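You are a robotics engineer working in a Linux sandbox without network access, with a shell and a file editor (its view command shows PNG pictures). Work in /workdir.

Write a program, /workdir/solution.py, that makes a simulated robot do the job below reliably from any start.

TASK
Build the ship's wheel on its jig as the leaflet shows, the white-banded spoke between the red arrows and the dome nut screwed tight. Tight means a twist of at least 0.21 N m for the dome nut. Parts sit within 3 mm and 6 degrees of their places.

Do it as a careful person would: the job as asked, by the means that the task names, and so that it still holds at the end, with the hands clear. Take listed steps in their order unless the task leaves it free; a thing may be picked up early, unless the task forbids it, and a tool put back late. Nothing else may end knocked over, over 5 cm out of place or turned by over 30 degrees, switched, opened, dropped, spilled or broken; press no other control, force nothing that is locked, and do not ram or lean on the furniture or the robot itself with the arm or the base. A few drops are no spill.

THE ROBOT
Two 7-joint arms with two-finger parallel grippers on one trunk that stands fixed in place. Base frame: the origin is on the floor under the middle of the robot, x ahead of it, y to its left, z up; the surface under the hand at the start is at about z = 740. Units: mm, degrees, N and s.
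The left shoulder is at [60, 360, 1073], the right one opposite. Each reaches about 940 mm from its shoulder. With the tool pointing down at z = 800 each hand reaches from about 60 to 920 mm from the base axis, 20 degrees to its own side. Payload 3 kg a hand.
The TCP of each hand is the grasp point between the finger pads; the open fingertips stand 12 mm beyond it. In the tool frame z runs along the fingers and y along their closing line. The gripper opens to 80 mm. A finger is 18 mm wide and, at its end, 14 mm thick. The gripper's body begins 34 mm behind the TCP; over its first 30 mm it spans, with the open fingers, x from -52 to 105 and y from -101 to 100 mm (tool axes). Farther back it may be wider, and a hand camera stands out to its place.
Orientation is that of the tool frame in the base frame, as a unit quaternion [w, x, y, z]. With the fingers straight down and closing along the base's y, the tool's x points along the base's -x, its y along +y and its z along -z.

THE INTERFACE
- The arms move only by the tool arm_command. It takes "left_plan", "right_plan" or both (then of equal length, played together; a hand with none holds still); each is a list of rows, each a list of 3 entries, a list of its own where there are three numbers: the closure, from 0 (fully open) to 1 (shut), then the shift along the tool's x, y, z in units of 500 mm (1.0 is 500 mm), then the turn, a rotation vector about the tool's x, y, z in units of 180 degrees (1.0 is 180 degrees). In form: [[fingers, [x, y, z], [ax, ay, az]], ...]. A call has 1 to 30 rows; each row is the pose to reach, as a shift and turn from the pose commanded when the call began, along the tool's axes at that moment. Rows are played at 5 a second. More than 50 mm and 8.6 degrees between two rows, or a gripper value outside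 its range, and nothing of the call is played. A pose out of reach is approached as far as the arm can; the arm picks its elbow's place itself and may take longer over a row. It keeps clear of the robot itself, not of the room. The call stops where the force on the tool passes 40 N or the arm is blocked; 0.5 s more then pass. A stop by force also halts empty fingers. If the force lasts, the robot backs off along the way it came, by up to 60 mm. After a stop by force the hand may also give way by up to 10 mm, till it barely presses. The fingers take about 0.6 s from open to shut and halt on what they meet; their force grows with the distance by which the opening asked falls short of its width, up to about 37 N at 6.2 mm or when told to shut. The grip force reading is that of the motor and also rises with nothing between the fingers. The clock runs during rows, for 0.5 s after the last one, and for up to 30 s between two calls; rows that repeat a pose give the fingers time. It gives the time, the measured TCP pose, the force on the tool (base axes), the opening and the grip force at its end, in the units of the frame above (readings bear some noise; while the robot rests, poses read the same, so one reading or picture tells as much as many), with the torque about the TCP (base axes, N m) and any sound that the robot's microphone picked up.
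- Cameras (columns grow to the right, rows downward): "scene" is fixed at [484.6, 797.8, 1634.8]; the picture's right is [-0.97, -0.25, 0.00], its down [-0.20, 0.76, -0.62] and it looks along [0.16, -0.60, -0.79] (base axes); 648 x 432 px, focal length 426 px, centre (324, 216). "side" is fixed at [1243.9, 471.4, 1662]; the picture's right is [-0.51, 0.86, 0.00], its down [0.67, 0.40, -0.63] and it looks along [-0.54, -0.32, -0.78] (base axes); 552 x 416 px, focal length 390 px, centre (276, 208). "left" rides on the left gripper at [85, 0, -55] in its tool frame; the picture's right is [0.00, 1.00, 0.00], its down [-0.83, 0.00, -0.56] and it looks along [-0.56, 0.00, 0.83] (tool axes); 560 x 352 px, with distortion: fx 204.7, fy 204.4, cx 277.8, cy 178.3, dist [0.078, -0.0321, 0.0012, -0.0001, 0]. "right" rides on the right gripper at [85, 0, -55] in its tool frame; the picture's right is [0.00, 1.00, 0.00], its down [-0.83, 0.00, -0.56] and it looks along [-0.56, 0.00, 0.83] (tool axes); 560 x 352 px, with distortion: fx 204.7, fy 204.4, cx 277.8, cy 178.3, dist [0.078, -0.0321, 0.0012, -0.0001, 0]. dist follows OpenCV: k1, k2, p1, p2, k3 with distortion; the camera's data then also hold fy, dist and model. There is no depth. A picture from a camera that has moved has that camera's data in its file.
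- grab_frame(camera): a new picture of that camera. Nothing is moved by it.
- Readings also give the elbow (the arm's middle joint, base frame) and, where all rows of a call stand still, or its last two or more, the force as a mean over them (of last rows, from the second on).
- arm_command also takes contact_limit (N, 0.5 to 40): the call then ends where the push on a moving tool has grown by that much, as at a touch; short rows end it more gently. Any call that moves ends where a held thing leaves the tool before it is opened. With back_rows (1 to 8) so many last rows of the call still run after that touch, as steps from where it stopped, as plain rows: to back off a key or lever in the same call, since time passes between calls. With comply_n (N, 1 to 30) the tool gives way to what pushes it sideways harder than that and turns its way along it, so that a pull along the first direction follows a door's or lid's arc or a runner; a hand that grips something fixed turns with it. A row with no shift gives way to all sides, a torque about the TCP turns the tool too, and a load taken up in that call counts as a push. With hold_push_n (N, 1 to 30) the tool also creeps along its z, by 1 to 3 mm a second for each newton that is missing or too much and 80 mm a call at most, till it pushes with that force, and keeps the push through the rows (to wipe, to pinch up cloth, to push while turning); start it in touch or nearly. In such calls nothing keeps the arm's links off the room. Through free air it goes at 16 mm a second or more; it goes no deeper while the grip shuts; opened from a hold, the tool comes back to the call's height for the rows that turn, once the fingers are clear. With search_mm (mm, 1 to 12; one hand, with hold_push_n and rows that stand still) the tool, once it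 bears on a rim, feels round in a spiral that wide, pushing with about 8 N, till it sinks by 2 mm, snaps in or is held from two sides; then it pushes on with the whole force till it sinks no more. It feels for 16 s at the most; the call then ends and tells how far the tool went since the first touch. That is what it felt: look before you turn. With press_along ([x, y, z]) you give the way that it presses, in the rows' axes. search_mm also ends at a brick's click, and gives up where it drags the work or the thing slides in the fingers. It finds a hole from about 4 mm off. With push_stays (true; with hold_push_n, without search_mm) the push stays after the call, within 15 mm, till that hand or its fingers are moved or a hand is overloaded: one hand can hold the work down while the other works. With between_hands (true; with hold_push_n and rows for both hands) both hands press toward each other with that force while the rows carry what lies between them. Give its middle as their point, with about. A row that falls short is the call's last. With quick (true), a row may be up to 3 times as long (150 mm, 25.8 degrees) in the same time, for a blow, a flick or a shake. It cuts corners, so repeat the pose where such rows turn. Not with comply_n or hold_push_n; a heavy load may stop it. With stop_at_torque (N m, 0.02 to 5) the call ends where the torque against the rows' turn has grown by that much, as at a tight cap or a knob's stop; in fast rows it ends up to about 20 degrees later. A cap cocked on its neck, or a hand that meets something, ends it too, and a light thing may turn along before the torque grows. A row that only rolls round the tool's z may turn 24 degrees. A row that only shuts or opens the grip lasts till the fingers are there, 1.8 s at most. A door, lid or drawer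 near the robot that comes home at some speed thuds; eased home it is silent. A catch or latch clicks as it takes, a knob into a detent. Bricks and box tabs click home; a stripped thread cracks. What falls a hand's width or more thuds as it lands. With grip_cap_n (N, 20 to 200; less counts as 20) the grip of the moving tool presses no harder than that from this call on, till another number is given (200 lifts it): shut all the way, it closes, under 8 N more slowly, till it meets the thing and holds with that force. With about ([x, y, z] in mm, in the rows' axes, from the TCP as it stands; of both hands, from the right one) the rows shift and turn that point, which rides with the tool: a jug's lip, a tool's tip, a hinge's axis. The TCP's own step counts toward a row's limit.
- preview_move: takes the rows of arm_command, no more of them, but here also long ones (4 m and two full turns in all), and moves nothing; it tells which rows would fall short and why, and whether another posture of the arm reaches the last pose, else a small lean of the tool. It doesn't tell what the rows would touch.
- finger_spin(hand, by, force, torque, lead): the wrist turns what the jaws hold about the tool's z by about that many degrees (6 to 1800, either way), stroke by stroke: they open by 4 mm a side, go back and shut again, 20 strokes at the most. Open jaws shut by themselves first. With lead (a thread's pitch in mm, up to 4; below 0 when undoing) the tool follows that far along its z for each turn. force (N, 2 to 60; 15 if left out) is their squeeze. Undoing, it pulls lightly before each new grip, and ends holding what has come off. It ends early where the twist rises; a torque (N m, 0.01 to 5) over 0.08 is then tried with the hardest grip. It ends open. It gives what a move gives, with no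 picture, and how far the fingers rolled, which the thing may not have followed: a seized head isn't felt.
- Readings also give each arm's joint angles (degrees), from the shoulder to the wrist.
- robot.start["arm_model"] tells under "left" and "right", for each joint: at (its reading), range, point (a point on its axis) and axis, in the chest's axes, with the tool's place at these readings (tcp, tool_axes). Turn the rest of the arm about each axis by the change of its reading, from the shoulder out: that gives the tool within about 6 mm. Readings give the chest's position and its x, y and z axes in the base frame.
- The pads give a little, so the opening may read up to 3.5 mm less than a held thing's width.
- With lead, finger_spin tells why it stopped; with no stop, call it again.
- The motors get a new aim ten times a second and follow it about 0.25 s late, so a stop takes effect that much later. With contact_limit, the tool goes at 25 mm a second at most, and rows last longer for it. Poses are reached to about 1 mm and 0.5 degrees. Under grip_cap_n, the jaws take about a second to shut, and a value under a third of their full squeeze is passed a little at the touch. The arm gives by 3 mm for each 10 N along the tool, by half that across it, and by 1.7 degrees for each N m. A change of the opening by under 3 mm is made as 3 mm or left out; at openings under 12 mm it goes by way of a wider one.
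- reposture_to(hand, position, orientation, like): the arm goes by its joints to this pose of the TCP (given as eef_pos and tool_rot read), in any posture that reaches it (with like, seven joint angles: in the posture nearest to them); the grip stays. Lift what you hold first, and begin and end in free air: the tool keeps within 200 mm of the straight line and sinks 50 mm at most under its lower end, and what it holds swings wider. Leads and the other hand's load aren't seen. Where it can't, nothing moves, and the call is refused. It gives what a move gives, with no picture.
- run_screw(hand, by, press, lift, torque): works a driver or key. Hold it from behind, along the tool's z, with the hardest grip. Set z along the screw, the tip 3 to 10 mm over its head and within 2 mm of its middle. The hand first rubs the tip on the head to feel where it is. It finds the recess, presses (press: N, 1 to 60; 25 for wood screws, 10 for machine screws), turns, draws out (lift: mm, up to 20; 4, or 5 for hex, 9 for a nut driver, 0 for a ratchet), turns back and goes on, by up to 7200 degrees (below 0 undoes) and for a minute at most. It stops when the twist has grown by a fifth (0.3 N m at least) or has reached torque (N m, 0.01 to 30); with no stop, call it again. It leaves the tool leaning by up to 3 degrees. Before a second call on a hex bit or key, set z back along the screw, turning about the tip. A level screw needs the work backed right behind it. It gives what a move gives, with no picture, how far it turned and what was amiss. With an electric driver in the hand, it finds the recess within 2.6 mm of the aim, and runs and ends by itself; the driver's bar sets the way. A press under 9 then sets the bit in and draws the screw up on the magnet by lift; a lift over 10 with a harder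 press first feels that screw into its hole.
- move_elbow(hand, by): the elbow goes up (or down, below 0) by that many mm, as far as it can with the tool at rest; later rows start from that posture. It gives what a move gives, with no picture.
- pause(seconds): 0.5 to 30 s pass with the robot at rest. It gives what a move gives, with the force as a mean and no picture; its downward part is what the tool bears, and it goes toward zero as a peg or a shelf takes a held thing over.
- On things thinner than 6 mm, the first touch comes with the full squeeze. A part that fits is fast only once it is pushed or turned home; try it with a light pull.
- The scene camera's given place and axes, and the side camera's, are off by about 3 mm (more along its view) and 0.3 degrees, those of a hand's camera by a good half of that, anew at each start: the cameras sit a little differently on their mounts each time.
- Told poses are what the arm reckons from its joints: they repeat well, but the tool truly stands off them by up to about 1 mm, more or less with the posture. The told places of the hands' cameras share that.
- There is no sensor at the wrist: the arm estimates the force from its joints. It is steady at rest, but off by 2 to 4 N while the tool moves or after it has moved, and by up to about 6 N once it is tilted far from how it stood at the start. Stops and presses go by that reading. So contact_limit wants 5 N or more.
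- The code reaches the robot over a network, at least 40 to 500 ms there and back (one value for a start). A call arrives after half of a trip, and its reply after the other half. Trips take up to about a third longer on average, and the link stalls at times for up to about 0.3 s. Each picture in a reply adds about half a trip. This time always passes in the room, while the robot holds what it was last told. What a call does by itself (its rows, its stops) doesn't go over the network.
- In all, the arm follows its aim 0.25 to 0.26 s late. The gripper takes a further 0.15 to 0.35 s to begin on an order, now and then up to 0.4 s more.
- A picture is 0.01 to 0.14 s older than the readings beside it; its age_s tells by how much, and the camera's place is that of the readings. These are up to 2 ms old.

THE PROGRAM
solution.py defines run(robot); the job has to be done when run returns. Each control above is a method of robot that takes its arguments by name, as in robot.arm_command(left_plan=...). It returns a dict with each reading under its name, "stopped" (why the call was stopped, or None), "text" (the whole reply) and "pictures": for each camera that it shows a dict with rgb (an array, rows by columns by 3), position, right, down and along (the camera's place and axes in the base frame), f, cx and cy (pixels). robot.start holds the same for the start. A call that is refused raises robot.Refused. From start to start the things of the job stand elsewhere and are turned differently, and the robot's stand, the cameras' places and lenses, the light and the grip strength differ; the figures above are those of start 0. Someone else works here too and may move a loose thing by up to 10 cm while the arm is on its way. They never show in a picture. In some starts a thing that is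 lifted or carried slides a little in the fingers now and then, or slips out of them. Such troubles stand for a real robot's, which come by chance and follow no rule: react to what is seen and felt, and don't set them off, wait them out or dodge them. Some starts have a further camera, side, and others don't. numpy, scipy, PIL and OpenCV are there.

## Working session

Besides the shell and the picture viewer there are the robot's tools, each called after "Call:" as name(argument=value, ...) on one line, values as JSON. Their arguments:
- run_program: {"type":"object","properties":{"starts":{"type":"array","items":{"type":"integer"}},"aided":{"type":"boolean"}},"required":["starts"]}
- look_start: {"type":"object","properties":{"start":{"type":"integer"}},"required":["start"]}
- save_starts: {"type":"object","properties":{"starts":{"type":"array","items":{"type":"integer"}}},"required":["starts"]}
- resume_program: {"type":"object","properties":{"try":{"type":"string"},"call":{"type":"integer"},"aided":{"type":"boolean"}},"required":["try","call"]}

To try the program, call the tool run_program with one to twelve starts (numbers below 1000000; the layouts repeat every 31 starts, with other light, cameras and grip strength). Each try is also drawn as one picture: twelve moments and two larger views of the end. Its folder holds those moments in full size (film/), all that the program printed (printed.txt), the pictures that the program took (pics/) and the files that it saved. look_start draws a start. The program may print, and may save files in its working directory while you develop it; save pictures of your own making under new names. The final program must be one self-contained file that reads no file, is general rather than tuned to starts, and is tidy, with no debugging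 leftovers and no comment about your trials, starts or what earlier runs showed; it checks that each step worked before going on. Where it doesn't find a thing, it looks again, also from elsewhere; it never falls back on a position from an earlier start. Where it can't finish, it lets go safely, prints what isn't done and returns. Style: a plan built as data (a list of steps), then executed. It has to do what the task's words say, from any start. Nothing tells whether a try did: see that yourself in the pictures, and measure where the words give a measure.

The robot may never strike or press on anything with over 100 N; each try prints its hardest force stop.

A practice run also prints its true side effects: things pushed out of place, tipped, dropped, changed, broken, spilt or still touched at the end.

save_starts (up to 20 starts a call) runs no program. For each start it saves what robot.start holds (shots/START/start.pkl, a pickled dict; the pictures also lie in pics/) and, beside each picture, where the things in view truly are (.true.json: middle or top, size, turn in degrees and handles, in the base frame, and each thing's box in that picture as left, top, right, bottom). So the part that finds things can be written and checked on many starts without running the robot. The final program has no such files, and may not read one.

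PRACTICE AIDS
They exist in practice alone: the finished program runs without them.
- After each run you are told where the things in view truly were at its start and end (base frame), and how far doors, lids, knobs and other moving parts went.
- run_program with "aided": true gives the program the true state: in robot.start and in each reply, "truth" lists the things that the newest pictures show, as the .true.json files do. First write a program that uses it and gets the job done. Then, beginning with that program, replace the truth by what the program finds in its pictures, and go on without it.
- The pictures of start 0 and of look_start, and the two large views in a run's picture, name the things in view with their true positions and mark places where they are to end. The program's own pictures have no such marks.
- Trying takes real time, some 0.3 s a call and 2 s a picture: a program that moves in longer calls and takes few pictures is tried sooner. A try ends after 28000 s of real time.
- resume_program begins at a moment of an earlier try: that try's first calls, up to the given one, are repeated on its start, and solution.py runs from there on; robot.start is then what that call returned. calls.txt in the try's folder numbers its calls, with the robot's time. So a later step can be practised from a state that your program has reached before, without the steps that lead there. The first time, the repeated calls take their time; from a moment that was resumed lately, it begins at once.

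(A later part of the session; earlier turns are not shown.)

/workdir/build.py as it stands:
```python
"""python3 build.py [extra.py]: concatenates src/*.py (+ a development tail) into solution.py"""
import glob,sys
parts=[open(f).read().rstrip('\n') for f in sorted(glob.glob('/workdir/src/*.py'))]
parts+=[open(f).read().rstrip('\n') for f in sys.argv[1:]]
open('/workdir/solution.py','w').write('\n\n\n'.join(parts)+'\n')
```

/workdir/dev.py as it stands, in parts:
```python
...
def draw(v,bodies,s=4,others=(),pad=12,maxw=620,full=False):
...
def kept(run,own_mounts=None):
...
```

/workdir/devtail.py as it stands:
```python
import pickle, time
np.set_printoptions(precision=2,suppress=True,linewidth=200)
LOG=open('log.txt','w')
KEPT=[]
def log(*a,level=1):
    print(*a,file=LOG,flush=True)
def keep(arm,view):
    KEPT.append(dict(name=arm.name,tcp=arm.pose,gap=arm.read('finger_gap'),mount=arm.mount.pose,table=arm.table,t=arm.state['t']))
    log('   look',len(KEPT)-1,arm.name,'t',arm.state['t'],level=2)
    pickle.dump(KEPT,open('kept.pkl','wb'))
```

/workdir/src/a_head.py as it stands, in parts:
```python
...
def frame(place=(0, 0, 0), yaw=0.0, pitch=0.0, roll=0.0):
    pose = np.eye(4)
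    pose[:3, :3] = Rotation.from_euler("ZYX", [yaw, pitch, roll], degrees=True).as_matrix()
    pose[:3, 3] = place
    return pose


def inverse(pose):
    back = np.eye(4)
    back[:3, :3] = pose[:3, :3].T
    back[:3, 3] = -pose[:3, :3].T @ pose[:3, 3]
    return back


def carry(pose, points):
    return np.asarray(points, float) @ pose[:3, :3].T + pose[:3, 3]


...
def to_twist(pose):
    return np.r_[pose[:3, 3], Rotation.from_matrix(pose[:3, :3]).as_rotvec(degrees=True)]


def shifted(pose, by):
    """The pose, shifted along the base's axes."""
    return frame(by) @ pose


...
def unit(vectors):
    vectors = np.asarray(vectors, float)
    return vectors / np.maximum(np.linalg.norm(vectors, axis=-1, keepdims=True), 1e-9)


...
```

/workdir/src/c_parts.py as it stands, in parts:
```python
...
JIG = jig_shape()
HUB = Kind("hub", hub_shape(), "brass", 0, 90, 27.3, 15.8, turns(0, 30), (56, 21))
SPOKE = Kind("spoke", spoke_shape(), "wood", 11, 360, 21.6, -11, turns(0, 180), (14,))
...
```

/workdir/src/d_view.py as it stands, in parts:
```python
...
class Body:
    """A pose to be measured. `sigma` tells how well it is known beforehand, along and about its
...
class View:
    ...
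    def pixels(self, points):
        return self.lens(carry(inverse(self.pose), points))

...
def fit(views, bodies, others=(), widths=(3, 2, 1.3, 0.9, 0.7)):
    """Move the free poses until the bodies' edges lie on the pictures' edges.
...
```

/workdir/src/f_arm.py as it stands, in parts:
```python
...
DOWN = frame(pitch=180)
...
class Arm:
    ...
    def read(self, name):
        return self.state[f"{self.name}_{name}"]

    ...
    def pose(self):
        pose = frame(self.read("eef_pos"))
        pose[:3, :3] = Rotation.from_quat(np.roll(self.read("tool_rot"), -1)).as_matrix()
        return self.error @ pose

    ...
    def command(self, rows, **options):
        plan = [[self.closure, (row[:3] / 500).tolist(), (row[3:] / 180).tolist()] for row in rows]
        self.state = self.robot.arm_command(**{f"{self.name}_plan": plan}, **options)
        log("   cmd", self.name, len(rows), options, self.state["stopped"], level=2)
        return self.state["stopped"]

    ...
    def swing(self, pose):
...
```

View /workdir/v/a.png

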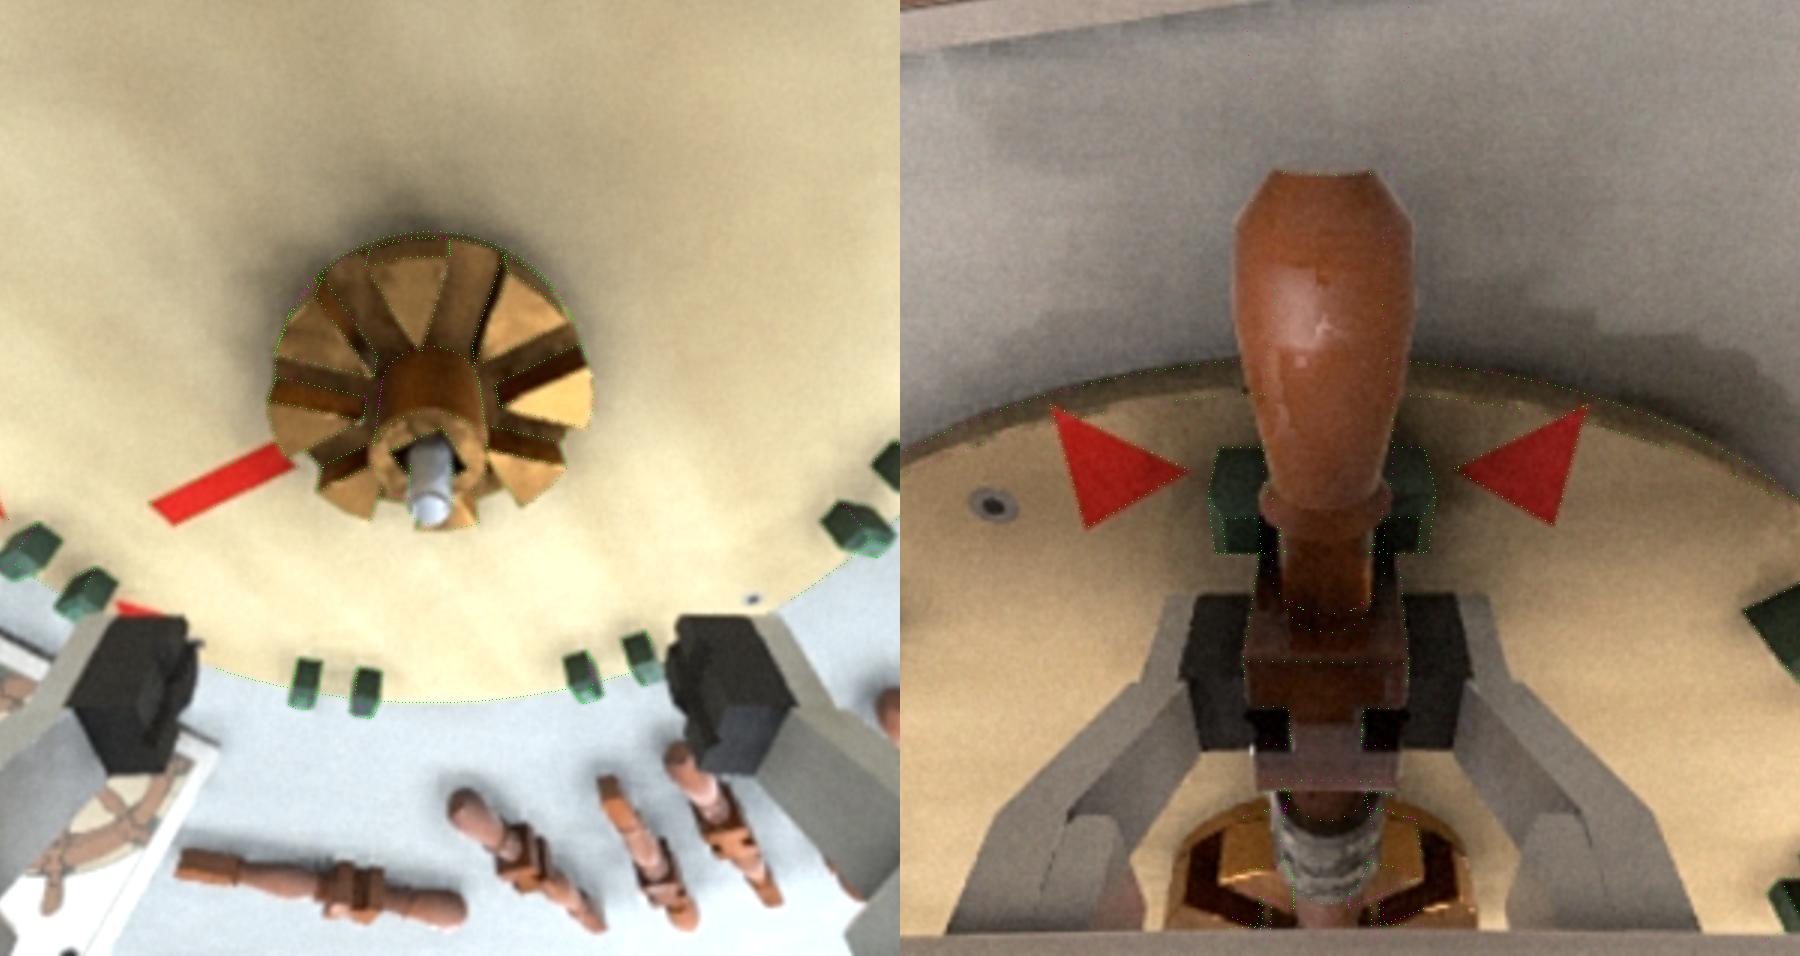

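```bash
cd /workdir && cat > d2.py <<'E'
from dev import *
K=kept('011_start2')
jig=Body(frame((635.03,70.35,752),-0.01),shape=JIG)
hub=Body(jig.pose,shape=HUB.shape)
ims=[]
for i in (21,22,23):
    v=K[i]
    others=[hub]
    tcp=v.k['tcp']
    if i==21:
        sp=Body(frame((586.69,411.63,751),90),(2,2,2,3,3,3),SPOKE.shape)
        print(fit([v],[sp],[],(4,3,2,1.3,.9,.7)),sp.twist);B=[sp]
    else:
        v.told.sigma[:]=(.7,.7,.7,.1,.1,.1)
        sp=Body(tcp@inverse(DOWN)@frame((0,0,-4),180),(2,2,2,3,3,3),SPOKE.shape)
        others.append(sp)
        print(fit([v],[jig],others,(2,1.3,.9,.7)),v.told.twist);v.told.sigma[:]=0
        print(fit([v],[sp],[jig,hub],(4,3,2,1.3,.9,.7)),sp.twist,to_twist(inverse(jig.pose)@sp.pose))
        B=[jig,hub,sp]
    im=draw(v,B,s=5,maxw=2900,full=True)
    ims.append(im.crop((1100,400,1700,1760)))
W=Image.new('RGB',(1800,1360))
for k in range(3): W.paste(ims[k],(600*k,0))
W.save('v/a.png')
E
python3 d2.py
```

```text
[np.float64(0.8743700191300569)] [-0.08  0.02 -0.41  0.23 -0.02  0.07]
[np.float64(0.8065268706554762)] [-0.36  0.09  0.21 -0.01  0.07 -0.01]
[np.float64(0.7084517001643631)] [-1.17  0.91 -0.1   0.82  0.14 -0.44] [117.99   0.27  31.1    0.71   0.26  -0.31]
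[np.float64(0.7956676610871859)] [-0.27 -0.06  0.25 -0.09  0.07 -0.03]
[np.float64(0.740093140472021)] [-1.14  0.87  0.44  1.07  1.9  -0.36] [119.98  -0.34  22.1    0.03   0.87   0.22]
```

View /workdir/v/a.png

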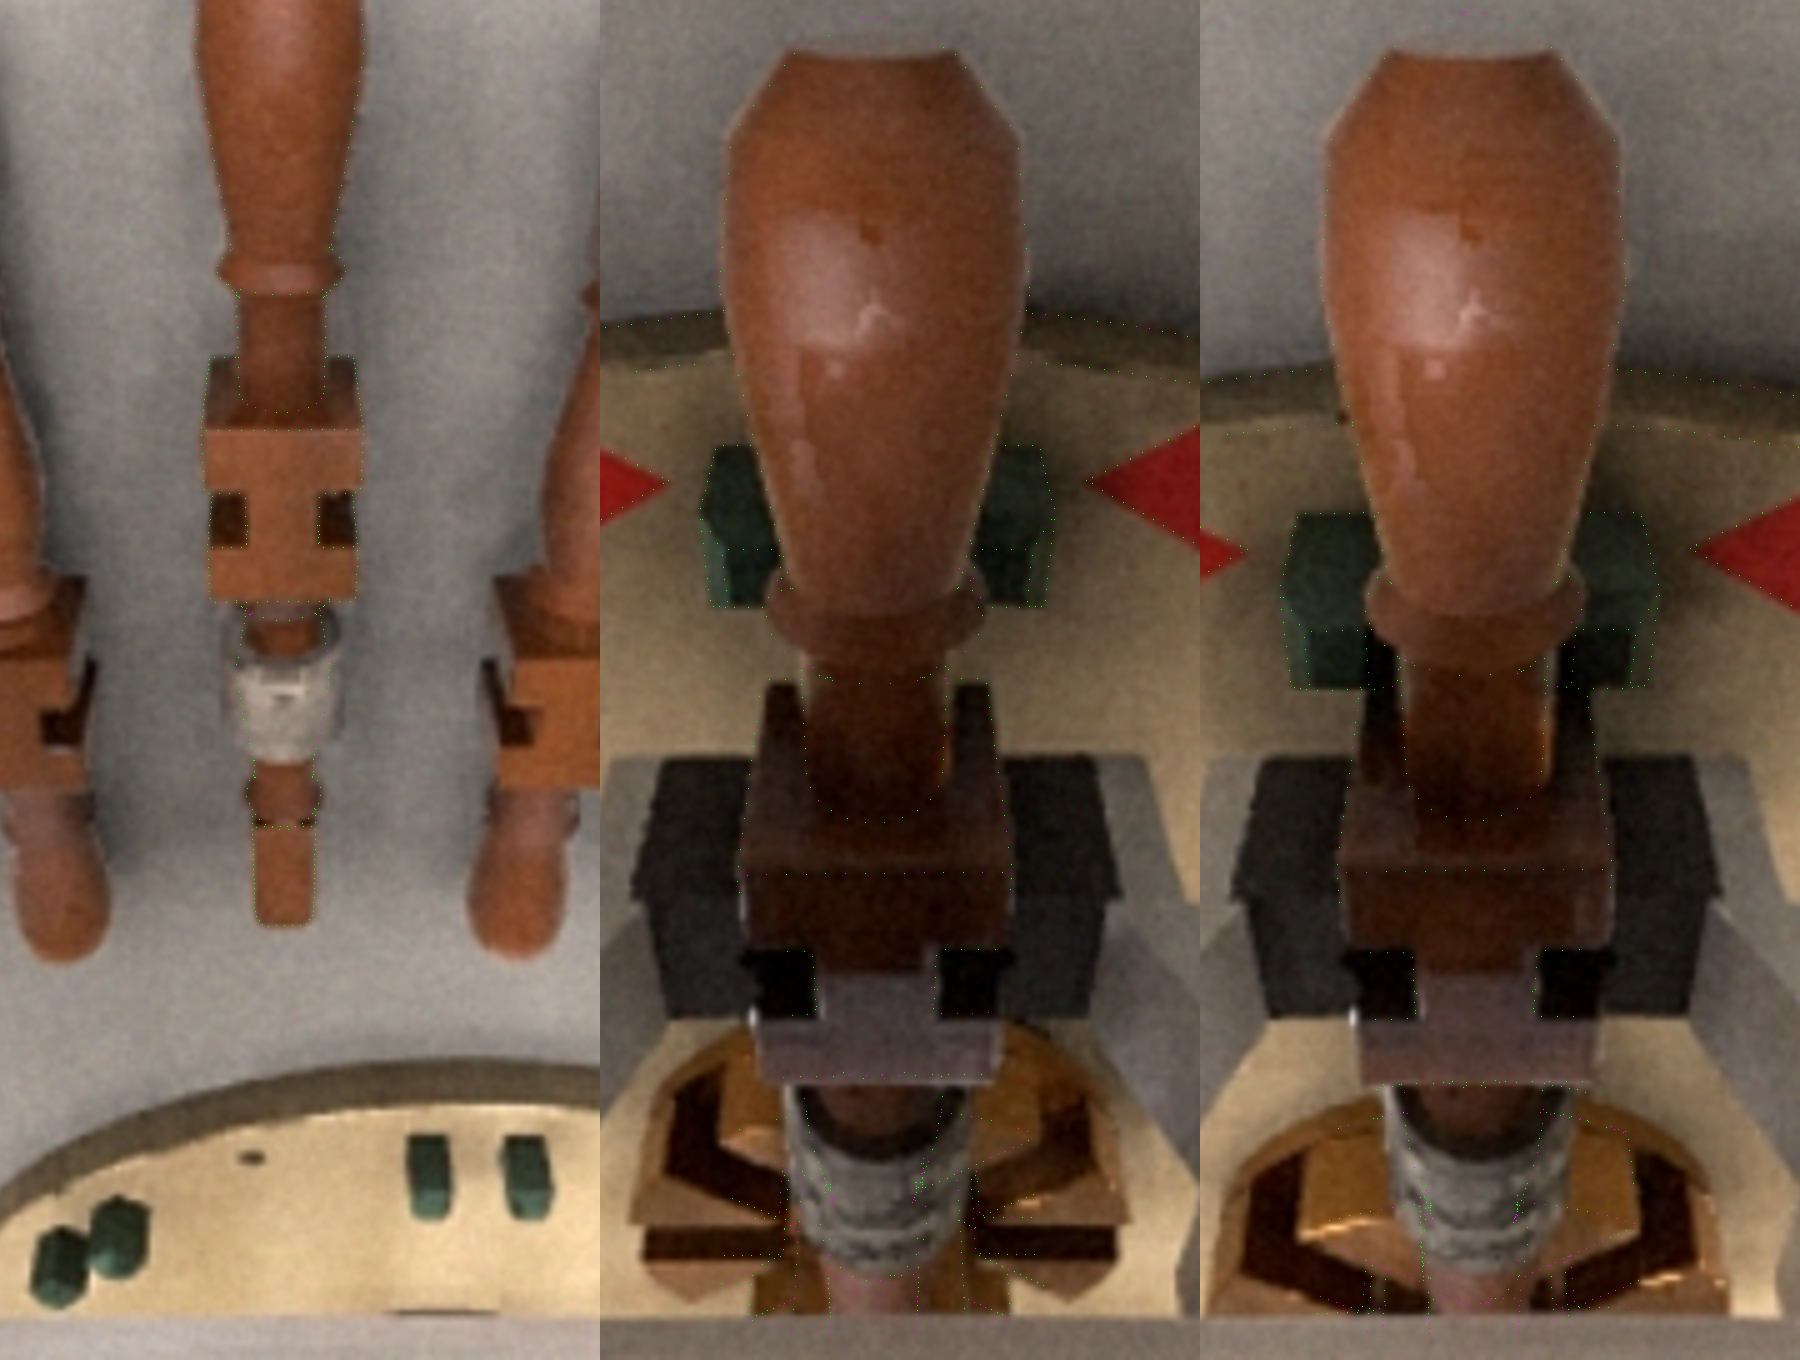

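```bash
cd /workdir && cat > t_small.py <<'E'
def run(robot):
    arm=Arm(robot,'left')
    for P in (frame((700,70,900),150)@DOWN, frame((560,200,880),20)@DOWN):
        arm.swing(P)
        cmd=P.copy()
        def to(*poses,**o):
            nonlocal cmd
            arm.command([to_twist(inverse(cmd)@p) for p in poses],**o)
            cmd=poses[-1]
        def miss(T):
            m=arm.pose@inverse(T)
            return np.r_[arm.pose[:3,3]-T[:3,3],to_twist(m)[3:]]
        for off in ((0,0,4,0),(2,2,3,1.5)):
          for gain in (0,0.8):
            log('off',off,'gain',gain)
            T=P.copy()
            for k in range(5):
                O=shifted(T,off[:3])@frame(yaw=off[3])
                to(O,O,T,T)
                m=miss(P)
                D=[shifted(T,(0,0,-2.5*j)) for j in range(1,4)]
                to(*D,contact_limit=6)
                log(m,'  down',miss(shifted(P,(0,0,-7.5))),arm.read('force'),arm.state['stopped'])
                to(T,T)
                T=shifted(T,-gain*m[:3])@frame(yaw=gain*m[5])
E
python3 build.py devtail.py t_small.py
```

```text
(no output)
```

Call:
run_program(starts=[2])

```text
start 2: the program ran to its end; ended at 179 s after 122 calls; force stops 0; side effects: none; picture: runs/013_start2/film.png
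truly, at the start (base frame, mm): wheel hub middle [757.0, -158.0, 758.0], turned 10.0 degrees; wheel spoke middle [681.0, 399.0, 751.0], turned 85.0 degrees; rim segment middle [459.0, -160.0, 750.0], turned -9.0 degrees; wheel spoke middle [543.0, 386.0, 751.0], turned -90.0 degrees; rim segment middle [441.0, -267.0, 750.0], turned -11.0 degrees; king spoke middle [587.0, 396.0, 751.0], turned 90.0 degrees; rim segment middle [529.0, -159.0, 750.0], turned 2.0 degrees; wheel spoke middle [857.0, 340.0, 751.0], turned 125.0 degrees; rim segment middle [504.0, -316.0, 750.0], turned 11.0 degrees; wheel spoke middle [446.0, 287.0, 751.0], turned -84.0 degrees; rim segment middle [588.0, -171.0, 750.0], turned -2.0 degrees; wheel spoke middle [634.0, 386.0, 751.0], turned -90.0 degrees; rim segment middle [589.0, -343.0, 750.0], turned 5.0 degrees; wheel spoke middle [741.0, 377.0, 751.0], turned -88.0 degrees; rim segment middle [656.0, -204.0, 750.0], turned 20.0 degrees; wheel spoke middle [498.0, 414.0, 751.0], turned 90.0 degrees
truly, at the end (base frame, mm): wheel hub middle [757.0, -158.0, 758.0], turned 10.0 degrees; wheel spoke middle [681.0, 399.0, 751.0], turned 85.0 degrees; rim segment middle [459.0, -160.0, 750.0], turned -9.0 degrees; wheel spoke middle [543.0, 386.0, 751.0], turned -90.0 degrees; rim segment middle [441.0, -267.0, 750.0], turned -11.0 degrees; king spoke middle [587.0, 396.0, 751.0], turned 90.0 degrees; rim segment middle [529.0, -159.0, 750.0], turned 2.0 degrees; wheel spoke middle [857.0, 340.0, 751.0], turned 125.0 degrees; rim segment middle [504.0, -316.0, 750.0], turned 11.0 degrees; wheel spoke middle [446.0, 287.0, 751.0], turned -84.0 degrees; rim segment middle [588.0, -171.0, 750.0], turned -2.0 degrees; wheel spoke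 middle [634.0, 386.0, 751.0], turned -90.0 degrees; rim segment middle [589.0, -343.0, 750.0], turned 5.0 degrees; wheel spoke middle [741.0, 377.0, 751.0], turned -88.0 degrees; rim segment middle [656.0, -204.0, 750.0], turned 20.0 degrees; wheel spoke middle [498.0, 414.0, 751.0], turned 90.0 degrees
```

```bash
cd /workdir && grep -v '^   cmd' runs/013_start2/log.txt | cut -c1-160
```

```text
   swing left 6.1 [-0.51 -0.28  0.3  -0.14 -0.08  0.13] [  24.   38.    0.   89.    0.   53. -186.] [  22.   38.    3.   89.   -2.   53. -184.] 
off (0, 0, 4, 0) gain 0
[-0.1   0.2  -0.3  -0.08  0.14 -0.02]   down [ 0.2   0.    0.1  -0.08  0.14 -0.02] [-1.9, -3.0, 0.2] None
[-0.2   0.1   0.1  -0.08  0.14 -0.02]   down [ 0.   -0.1   0.3  -0.08  0.14 -0.02] [-2.9, 0.7, 0.7] None
[-0.1   0.1   0.   -0.08  0.14 -0.02]   down [ 0.1   0.    0.   -0.08  0.14 -0.02] [-0.4, 1.4, 2.0] None
[ 0.    0.1  -0.2  -0.08  0.14 -0.02]   down [ 0.3   0.1   0.3  -0.08  0.14 -0.02] [-0.4, -1.0, -1.0] None
[ 0.   -0.1   0.2  -0.08  0.14 -0.02]   down [ 0.   -0.1   0.2  -0.08  0.14 -0.02] [-0.9, -0.8, -0.1] None
off (0, 0, 4, 0) gain 0.8
[-0.1  -0.2  -0.3  -0.08  0.14 -0.02]   down [ 0.   -0.3  -0.2  -0.08  0.14 -0.02] [-2.4, -0.7, 1.8] None
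[ 0.4   0.1  -0.1  -0.08  0.14 -0.02]   down [ 0.4  -0.3   0.5  -0.11  0.03 -0.02] [-3.5, -0.6, 0.1] None
[-0.3  -0.1   0.4  -0.08  0.14 -0.02]   down [-0.1  -0.1   0.2  -0.08  0.14 -0.02] [-0.8, -0.2, 0.5] None
[ 0.4   0.6   0.4  -0.08  0.14 -0.02]   down [ 0.5   0.5   0.   -0.11  0.03 -0.02] [-1.6, 2.1, 1.4] None
[-0.5  -0.5  -0.4  -0.08  0.14 -0.02]   down [-0.2  -0.7  -0.1  -0.08  0.14 -0.02] [-1.0, -1.2, 0.7] None
off (2, 2, 3, 1.5) gain 0
[ 0.3   0.2   0.1  -0.08  0.14 -0.02]   down [ 0.   -0.7   0.1  -0.11  0.03 -0.02] [-2.7, -1.1, -0.2] None
[ 0.1   0.   -0.5  -0.11  0.03  0.2 ]   down [ 0.4   0.1  -0.1  -0.11  0.03  0.09] [-1.8, -1.6, 1.0] None
[-0.3   0.1  -0.2  -0.11  0.03 -0.13]   down [ 0.3  -0.3   0.1  -0.11  0.03 -0.13] [-1.3, -0.1, 0.8] None
[ 0.2  -0.1  -0.4  -0.11  0.03 -0.13]   down [ 0.5  -0.1   0.4  -0.14 -0.08 -0.13] [-3.3, 0.2, 0.4] None
[ 0.    0.    0.3  -0.14 -0.08 -0.13]   down [ 0.3  -0.5  -0.1  -0.14 -0.08 -0.13] [-2.6, -2.0, 1.0] None
off (2, 2, 3, 1.5) gain 0.8
[ 0.1   0.    0.   -0.14 -0.08 -0.02]   down [ 0.2  -0.2   0.3  -0.14 -0.08 -0.02] [-1.6, 0.2, 1.3] None
[-0.1  -0.1   0.2  -0.14 -0.08 -0.13]   down [ 0.1  -0.4   0.2  -0.14 -0.08 -0.13] [-2.6, -1.7, 0.7] None
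[ 0.5   0.2  -0.1  -0.14 -0.08 -0.02]   down [ 0.4   0.6  -0.3  -0.14 -0.08 -0.02] [-3.0, -1.4, -0.3] None
[ 0.    0.1   0.1  -0.14 -0.08  0.09]   down [ 0.    0.1   0.   -0.14 -0.08 -0.02] [-1.2, -1.9, -1.3] None
[-0.2  -0.1  -0.1  -0.14 -0.08 -0.02]   down [ 0.   -0.3  -0.2  -0.14 -0.08 -0.02] [-1.3, 0.5, -1.0] None
   swing left 6.2 [ 0.07 -0.19 -0.3   0.07  0.25  0.08] [ 18.  14.   0. 133.   0.  34.  38.] [ 18.  14.  -1. 132.   1.  34.  37.] 
off (0, 0, 4, 0) gain 0
[-0.1  -0.1   0.   -0.15  0.21 -0.08]   down [-0.3   0.   -0.2  -0.15  0.21 -0.08] [-2.7, -2.4, -0.4] None
[-0.5   0.    0.4  -0.15  0.21 -0.08]   down [-0.3  -0.2   0.3  -0.15  0.21 -0.19] [-1.7, -2.3, 0.5] None
[-0.2  -0.1  -0.3  -0.15  0.21 -0.08]   down [ 0.    0.7  -0.2  -0.15  0.21 -0.08] [-1.5, -0.2, 1.3] None
[ 0.3  -0.3  -0.1  -0.15  0.21 -0.19]   down [ 0.1  -0.3  -0.1  -0.15  0.21 -0.19] [-2.1, -1.5, 0.1] None
[ 0.   -0.1   0.3  -0.15  0.21 -0.08]   down [-0.2  -0.3   0.3  -0.15  0.21 -0.19] [-0.8, -0.2, 0.5] None
off (0, 0, 4, 0) gain 0.8
[-0.3  -0.3   0.2  -0.15  0.21 -0.08]   down [-0.3   0.    0.   -0.15  0.21 -0.08] [-2.3, -0.4, 1.4] None
[ 0.3   0.4   0.   -0.15  0.21 -0.19]   down [ 0.3   0.5  -0.7  -0.15  0.21 -0.08] [-2.3, -0.4, -0.7] None
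[-0.2  -0.1   0.3   0.02 -0.11  0.17]   down [-0.2   0.   -0.2   0.02 -0.11  0.17] [-1.5, -0.6, 0.0] None
[-0.4   0.    0.2   0.02 -0.11  0.17]   down [ 0.1  -0.4  -0.1   0.02 -0.11  0.17] [-2.2, 0.0, 0.9] None
[ 0.1   0.1  -0.7   0.02 -0.11  0.17]   down [ 0.2   0.   -0.5   0.02 -0.11  0.17] [-1.2, -3.0, 0.9] None
off (2, 2, 3, 1.5) gain 0
[-0.1  -0.3   0.1   0.02 -0.11  0.15]   down [-0.2  -0.5   0.2   0.02 -0.11  0.15] [-2.1, -1.0, 1.1] None
[-0.1  -0.3  -0.4   0.02 -0.11 -0.19]   down [ 0.1  -0.4   0.2   0.02 -0.11 -0.19] [-0.5, -0.3, 1.7] None
[ 0.    0.    0.1   0.02 -0.11 -0.08]   down [ 0.   -0.2   0.    0.02 -0.11 -0.08] [-3.5, -1.9, -0.2] None
[-0.2  -0.4   0.    0.02 -0.11  0.04]   down [-0.1  -0.3  -0.2   0.02 -0.11  0.04] [-2.9, 0.1, -0.8] None
[ 0.2   0.1   0.    0.02 -0.11 -0.08]   down [ 0.2   0.1   0.    0.02 -0.11 -0.08] [-2.6, -0.5, 1.0] None
off (2, 2, 3, 1.5) gain 0.8
[ 0.1  -0.1  -0.3   0.02 -0.11 -0.19]   down [ 0.3   0.1   0.2   0.02 -0.11 -0.19] [-2.7, 1.4, -0.6] None
[-0.1   0.3  -0.2  -0.09 -0.13  0.17]   down [ 0.    0.1   0.1  -0.09 -0.13  0.17] [-2.9, 1.0, -0.7] None
[-0.1   0.    0.1  -0.09 -0.13  0.15]   down [-0.2  -0.2   0.1  -0.09 -0.13  0.15] [-1.3, -1.4, -0.3] None
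[ 0.1  -0.2   0.   -0.07 -0.25 -0.08]   down [ 0.   -0.3   0.2  -0.07 -0.25 -0.08] [-1.6, -2.4, 1.2] None
[ 0.3   0.2   0.   -0.07 -0.25 -0.08]   down [ 0.4   0.2   0.8  -0.07 -0.25 -0.08] [-1.7, -0.2, 0.7] None
```

```bash
cd /workdir && cat > d3.py <<'E'
from dev import *
K=kept('011_start2')
ims=[]
sp0=frame((586.69,411.63,751),90)
for i in (5,6,7,21):
    v=K[i]
    sp=Body(sp0,(2,2,.5,0,0,3),SPOKE.shape)
    print(fit([v],[sp],[],(2,1.3,.9,.7)),sp.twist)
    # rectify on the plane through the axis facing the camera
    eye=carry(inverse(sp.pose),v.pose[:3,3]);print(eye)
    n=unit(eye*(0,1,1));u=np.cross(n,(1,0,0))
    xs=np.arange(-110,80,.11);ys=np.arange(-16,16,.11)
    G=xs[None,:,None]*np.array((1,0,0))+ys[:,None,None]*u
    px=v.pixels(carry(sp.pose,G)).astype(np.float32)
    im=Image.fromarray(np.clip(cv2.remap(v.rgb,px[...,0],px[...,1],cv2.INTER_CUBIC)*1.3,0,255).astype(np.uint8));d=ImageDraw.Draw(im)
    for x in range(-110,80,10): d.line([(x+110)/.11,0,(x+110)/.11,25],fill=(0,255,0));d.text(((x+110)/.11+2,2),str(x),fill=(0,0,255))
    for y in (-10,10): 
        for x in range(0,1700,20): d.point([x,(y+16)/.11],fill=(0,255,0))
    ims.append(im)
W=Image.new('RGB',(ims[0].width,ims[0].height*4))
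for k in range(4): W.paste(ims[k],(0,k*ims[0].height))
W.save('v/a.png')
E
python3 d3.py
```

```text
[np.float64(0.9020654857957122)] [0.5  0.18 0.04 0.   0.   0.03]
[141.76  -3.23 265.56]
[np.float64(0.905285767854564)] [-0.16 -0.96  0.07  0.    0.    0.12]
[-30.85 166.96 265.98]
[0.0] [0. 0. 0. 0. 0. 0.]
[-31.8  -34.19 266.1 ]
[np.float64(0.8734265292027872)] [-0.04  0.   -0.33  0.    0.    0.09]
[ 84.62  -0.3  127.54]
```

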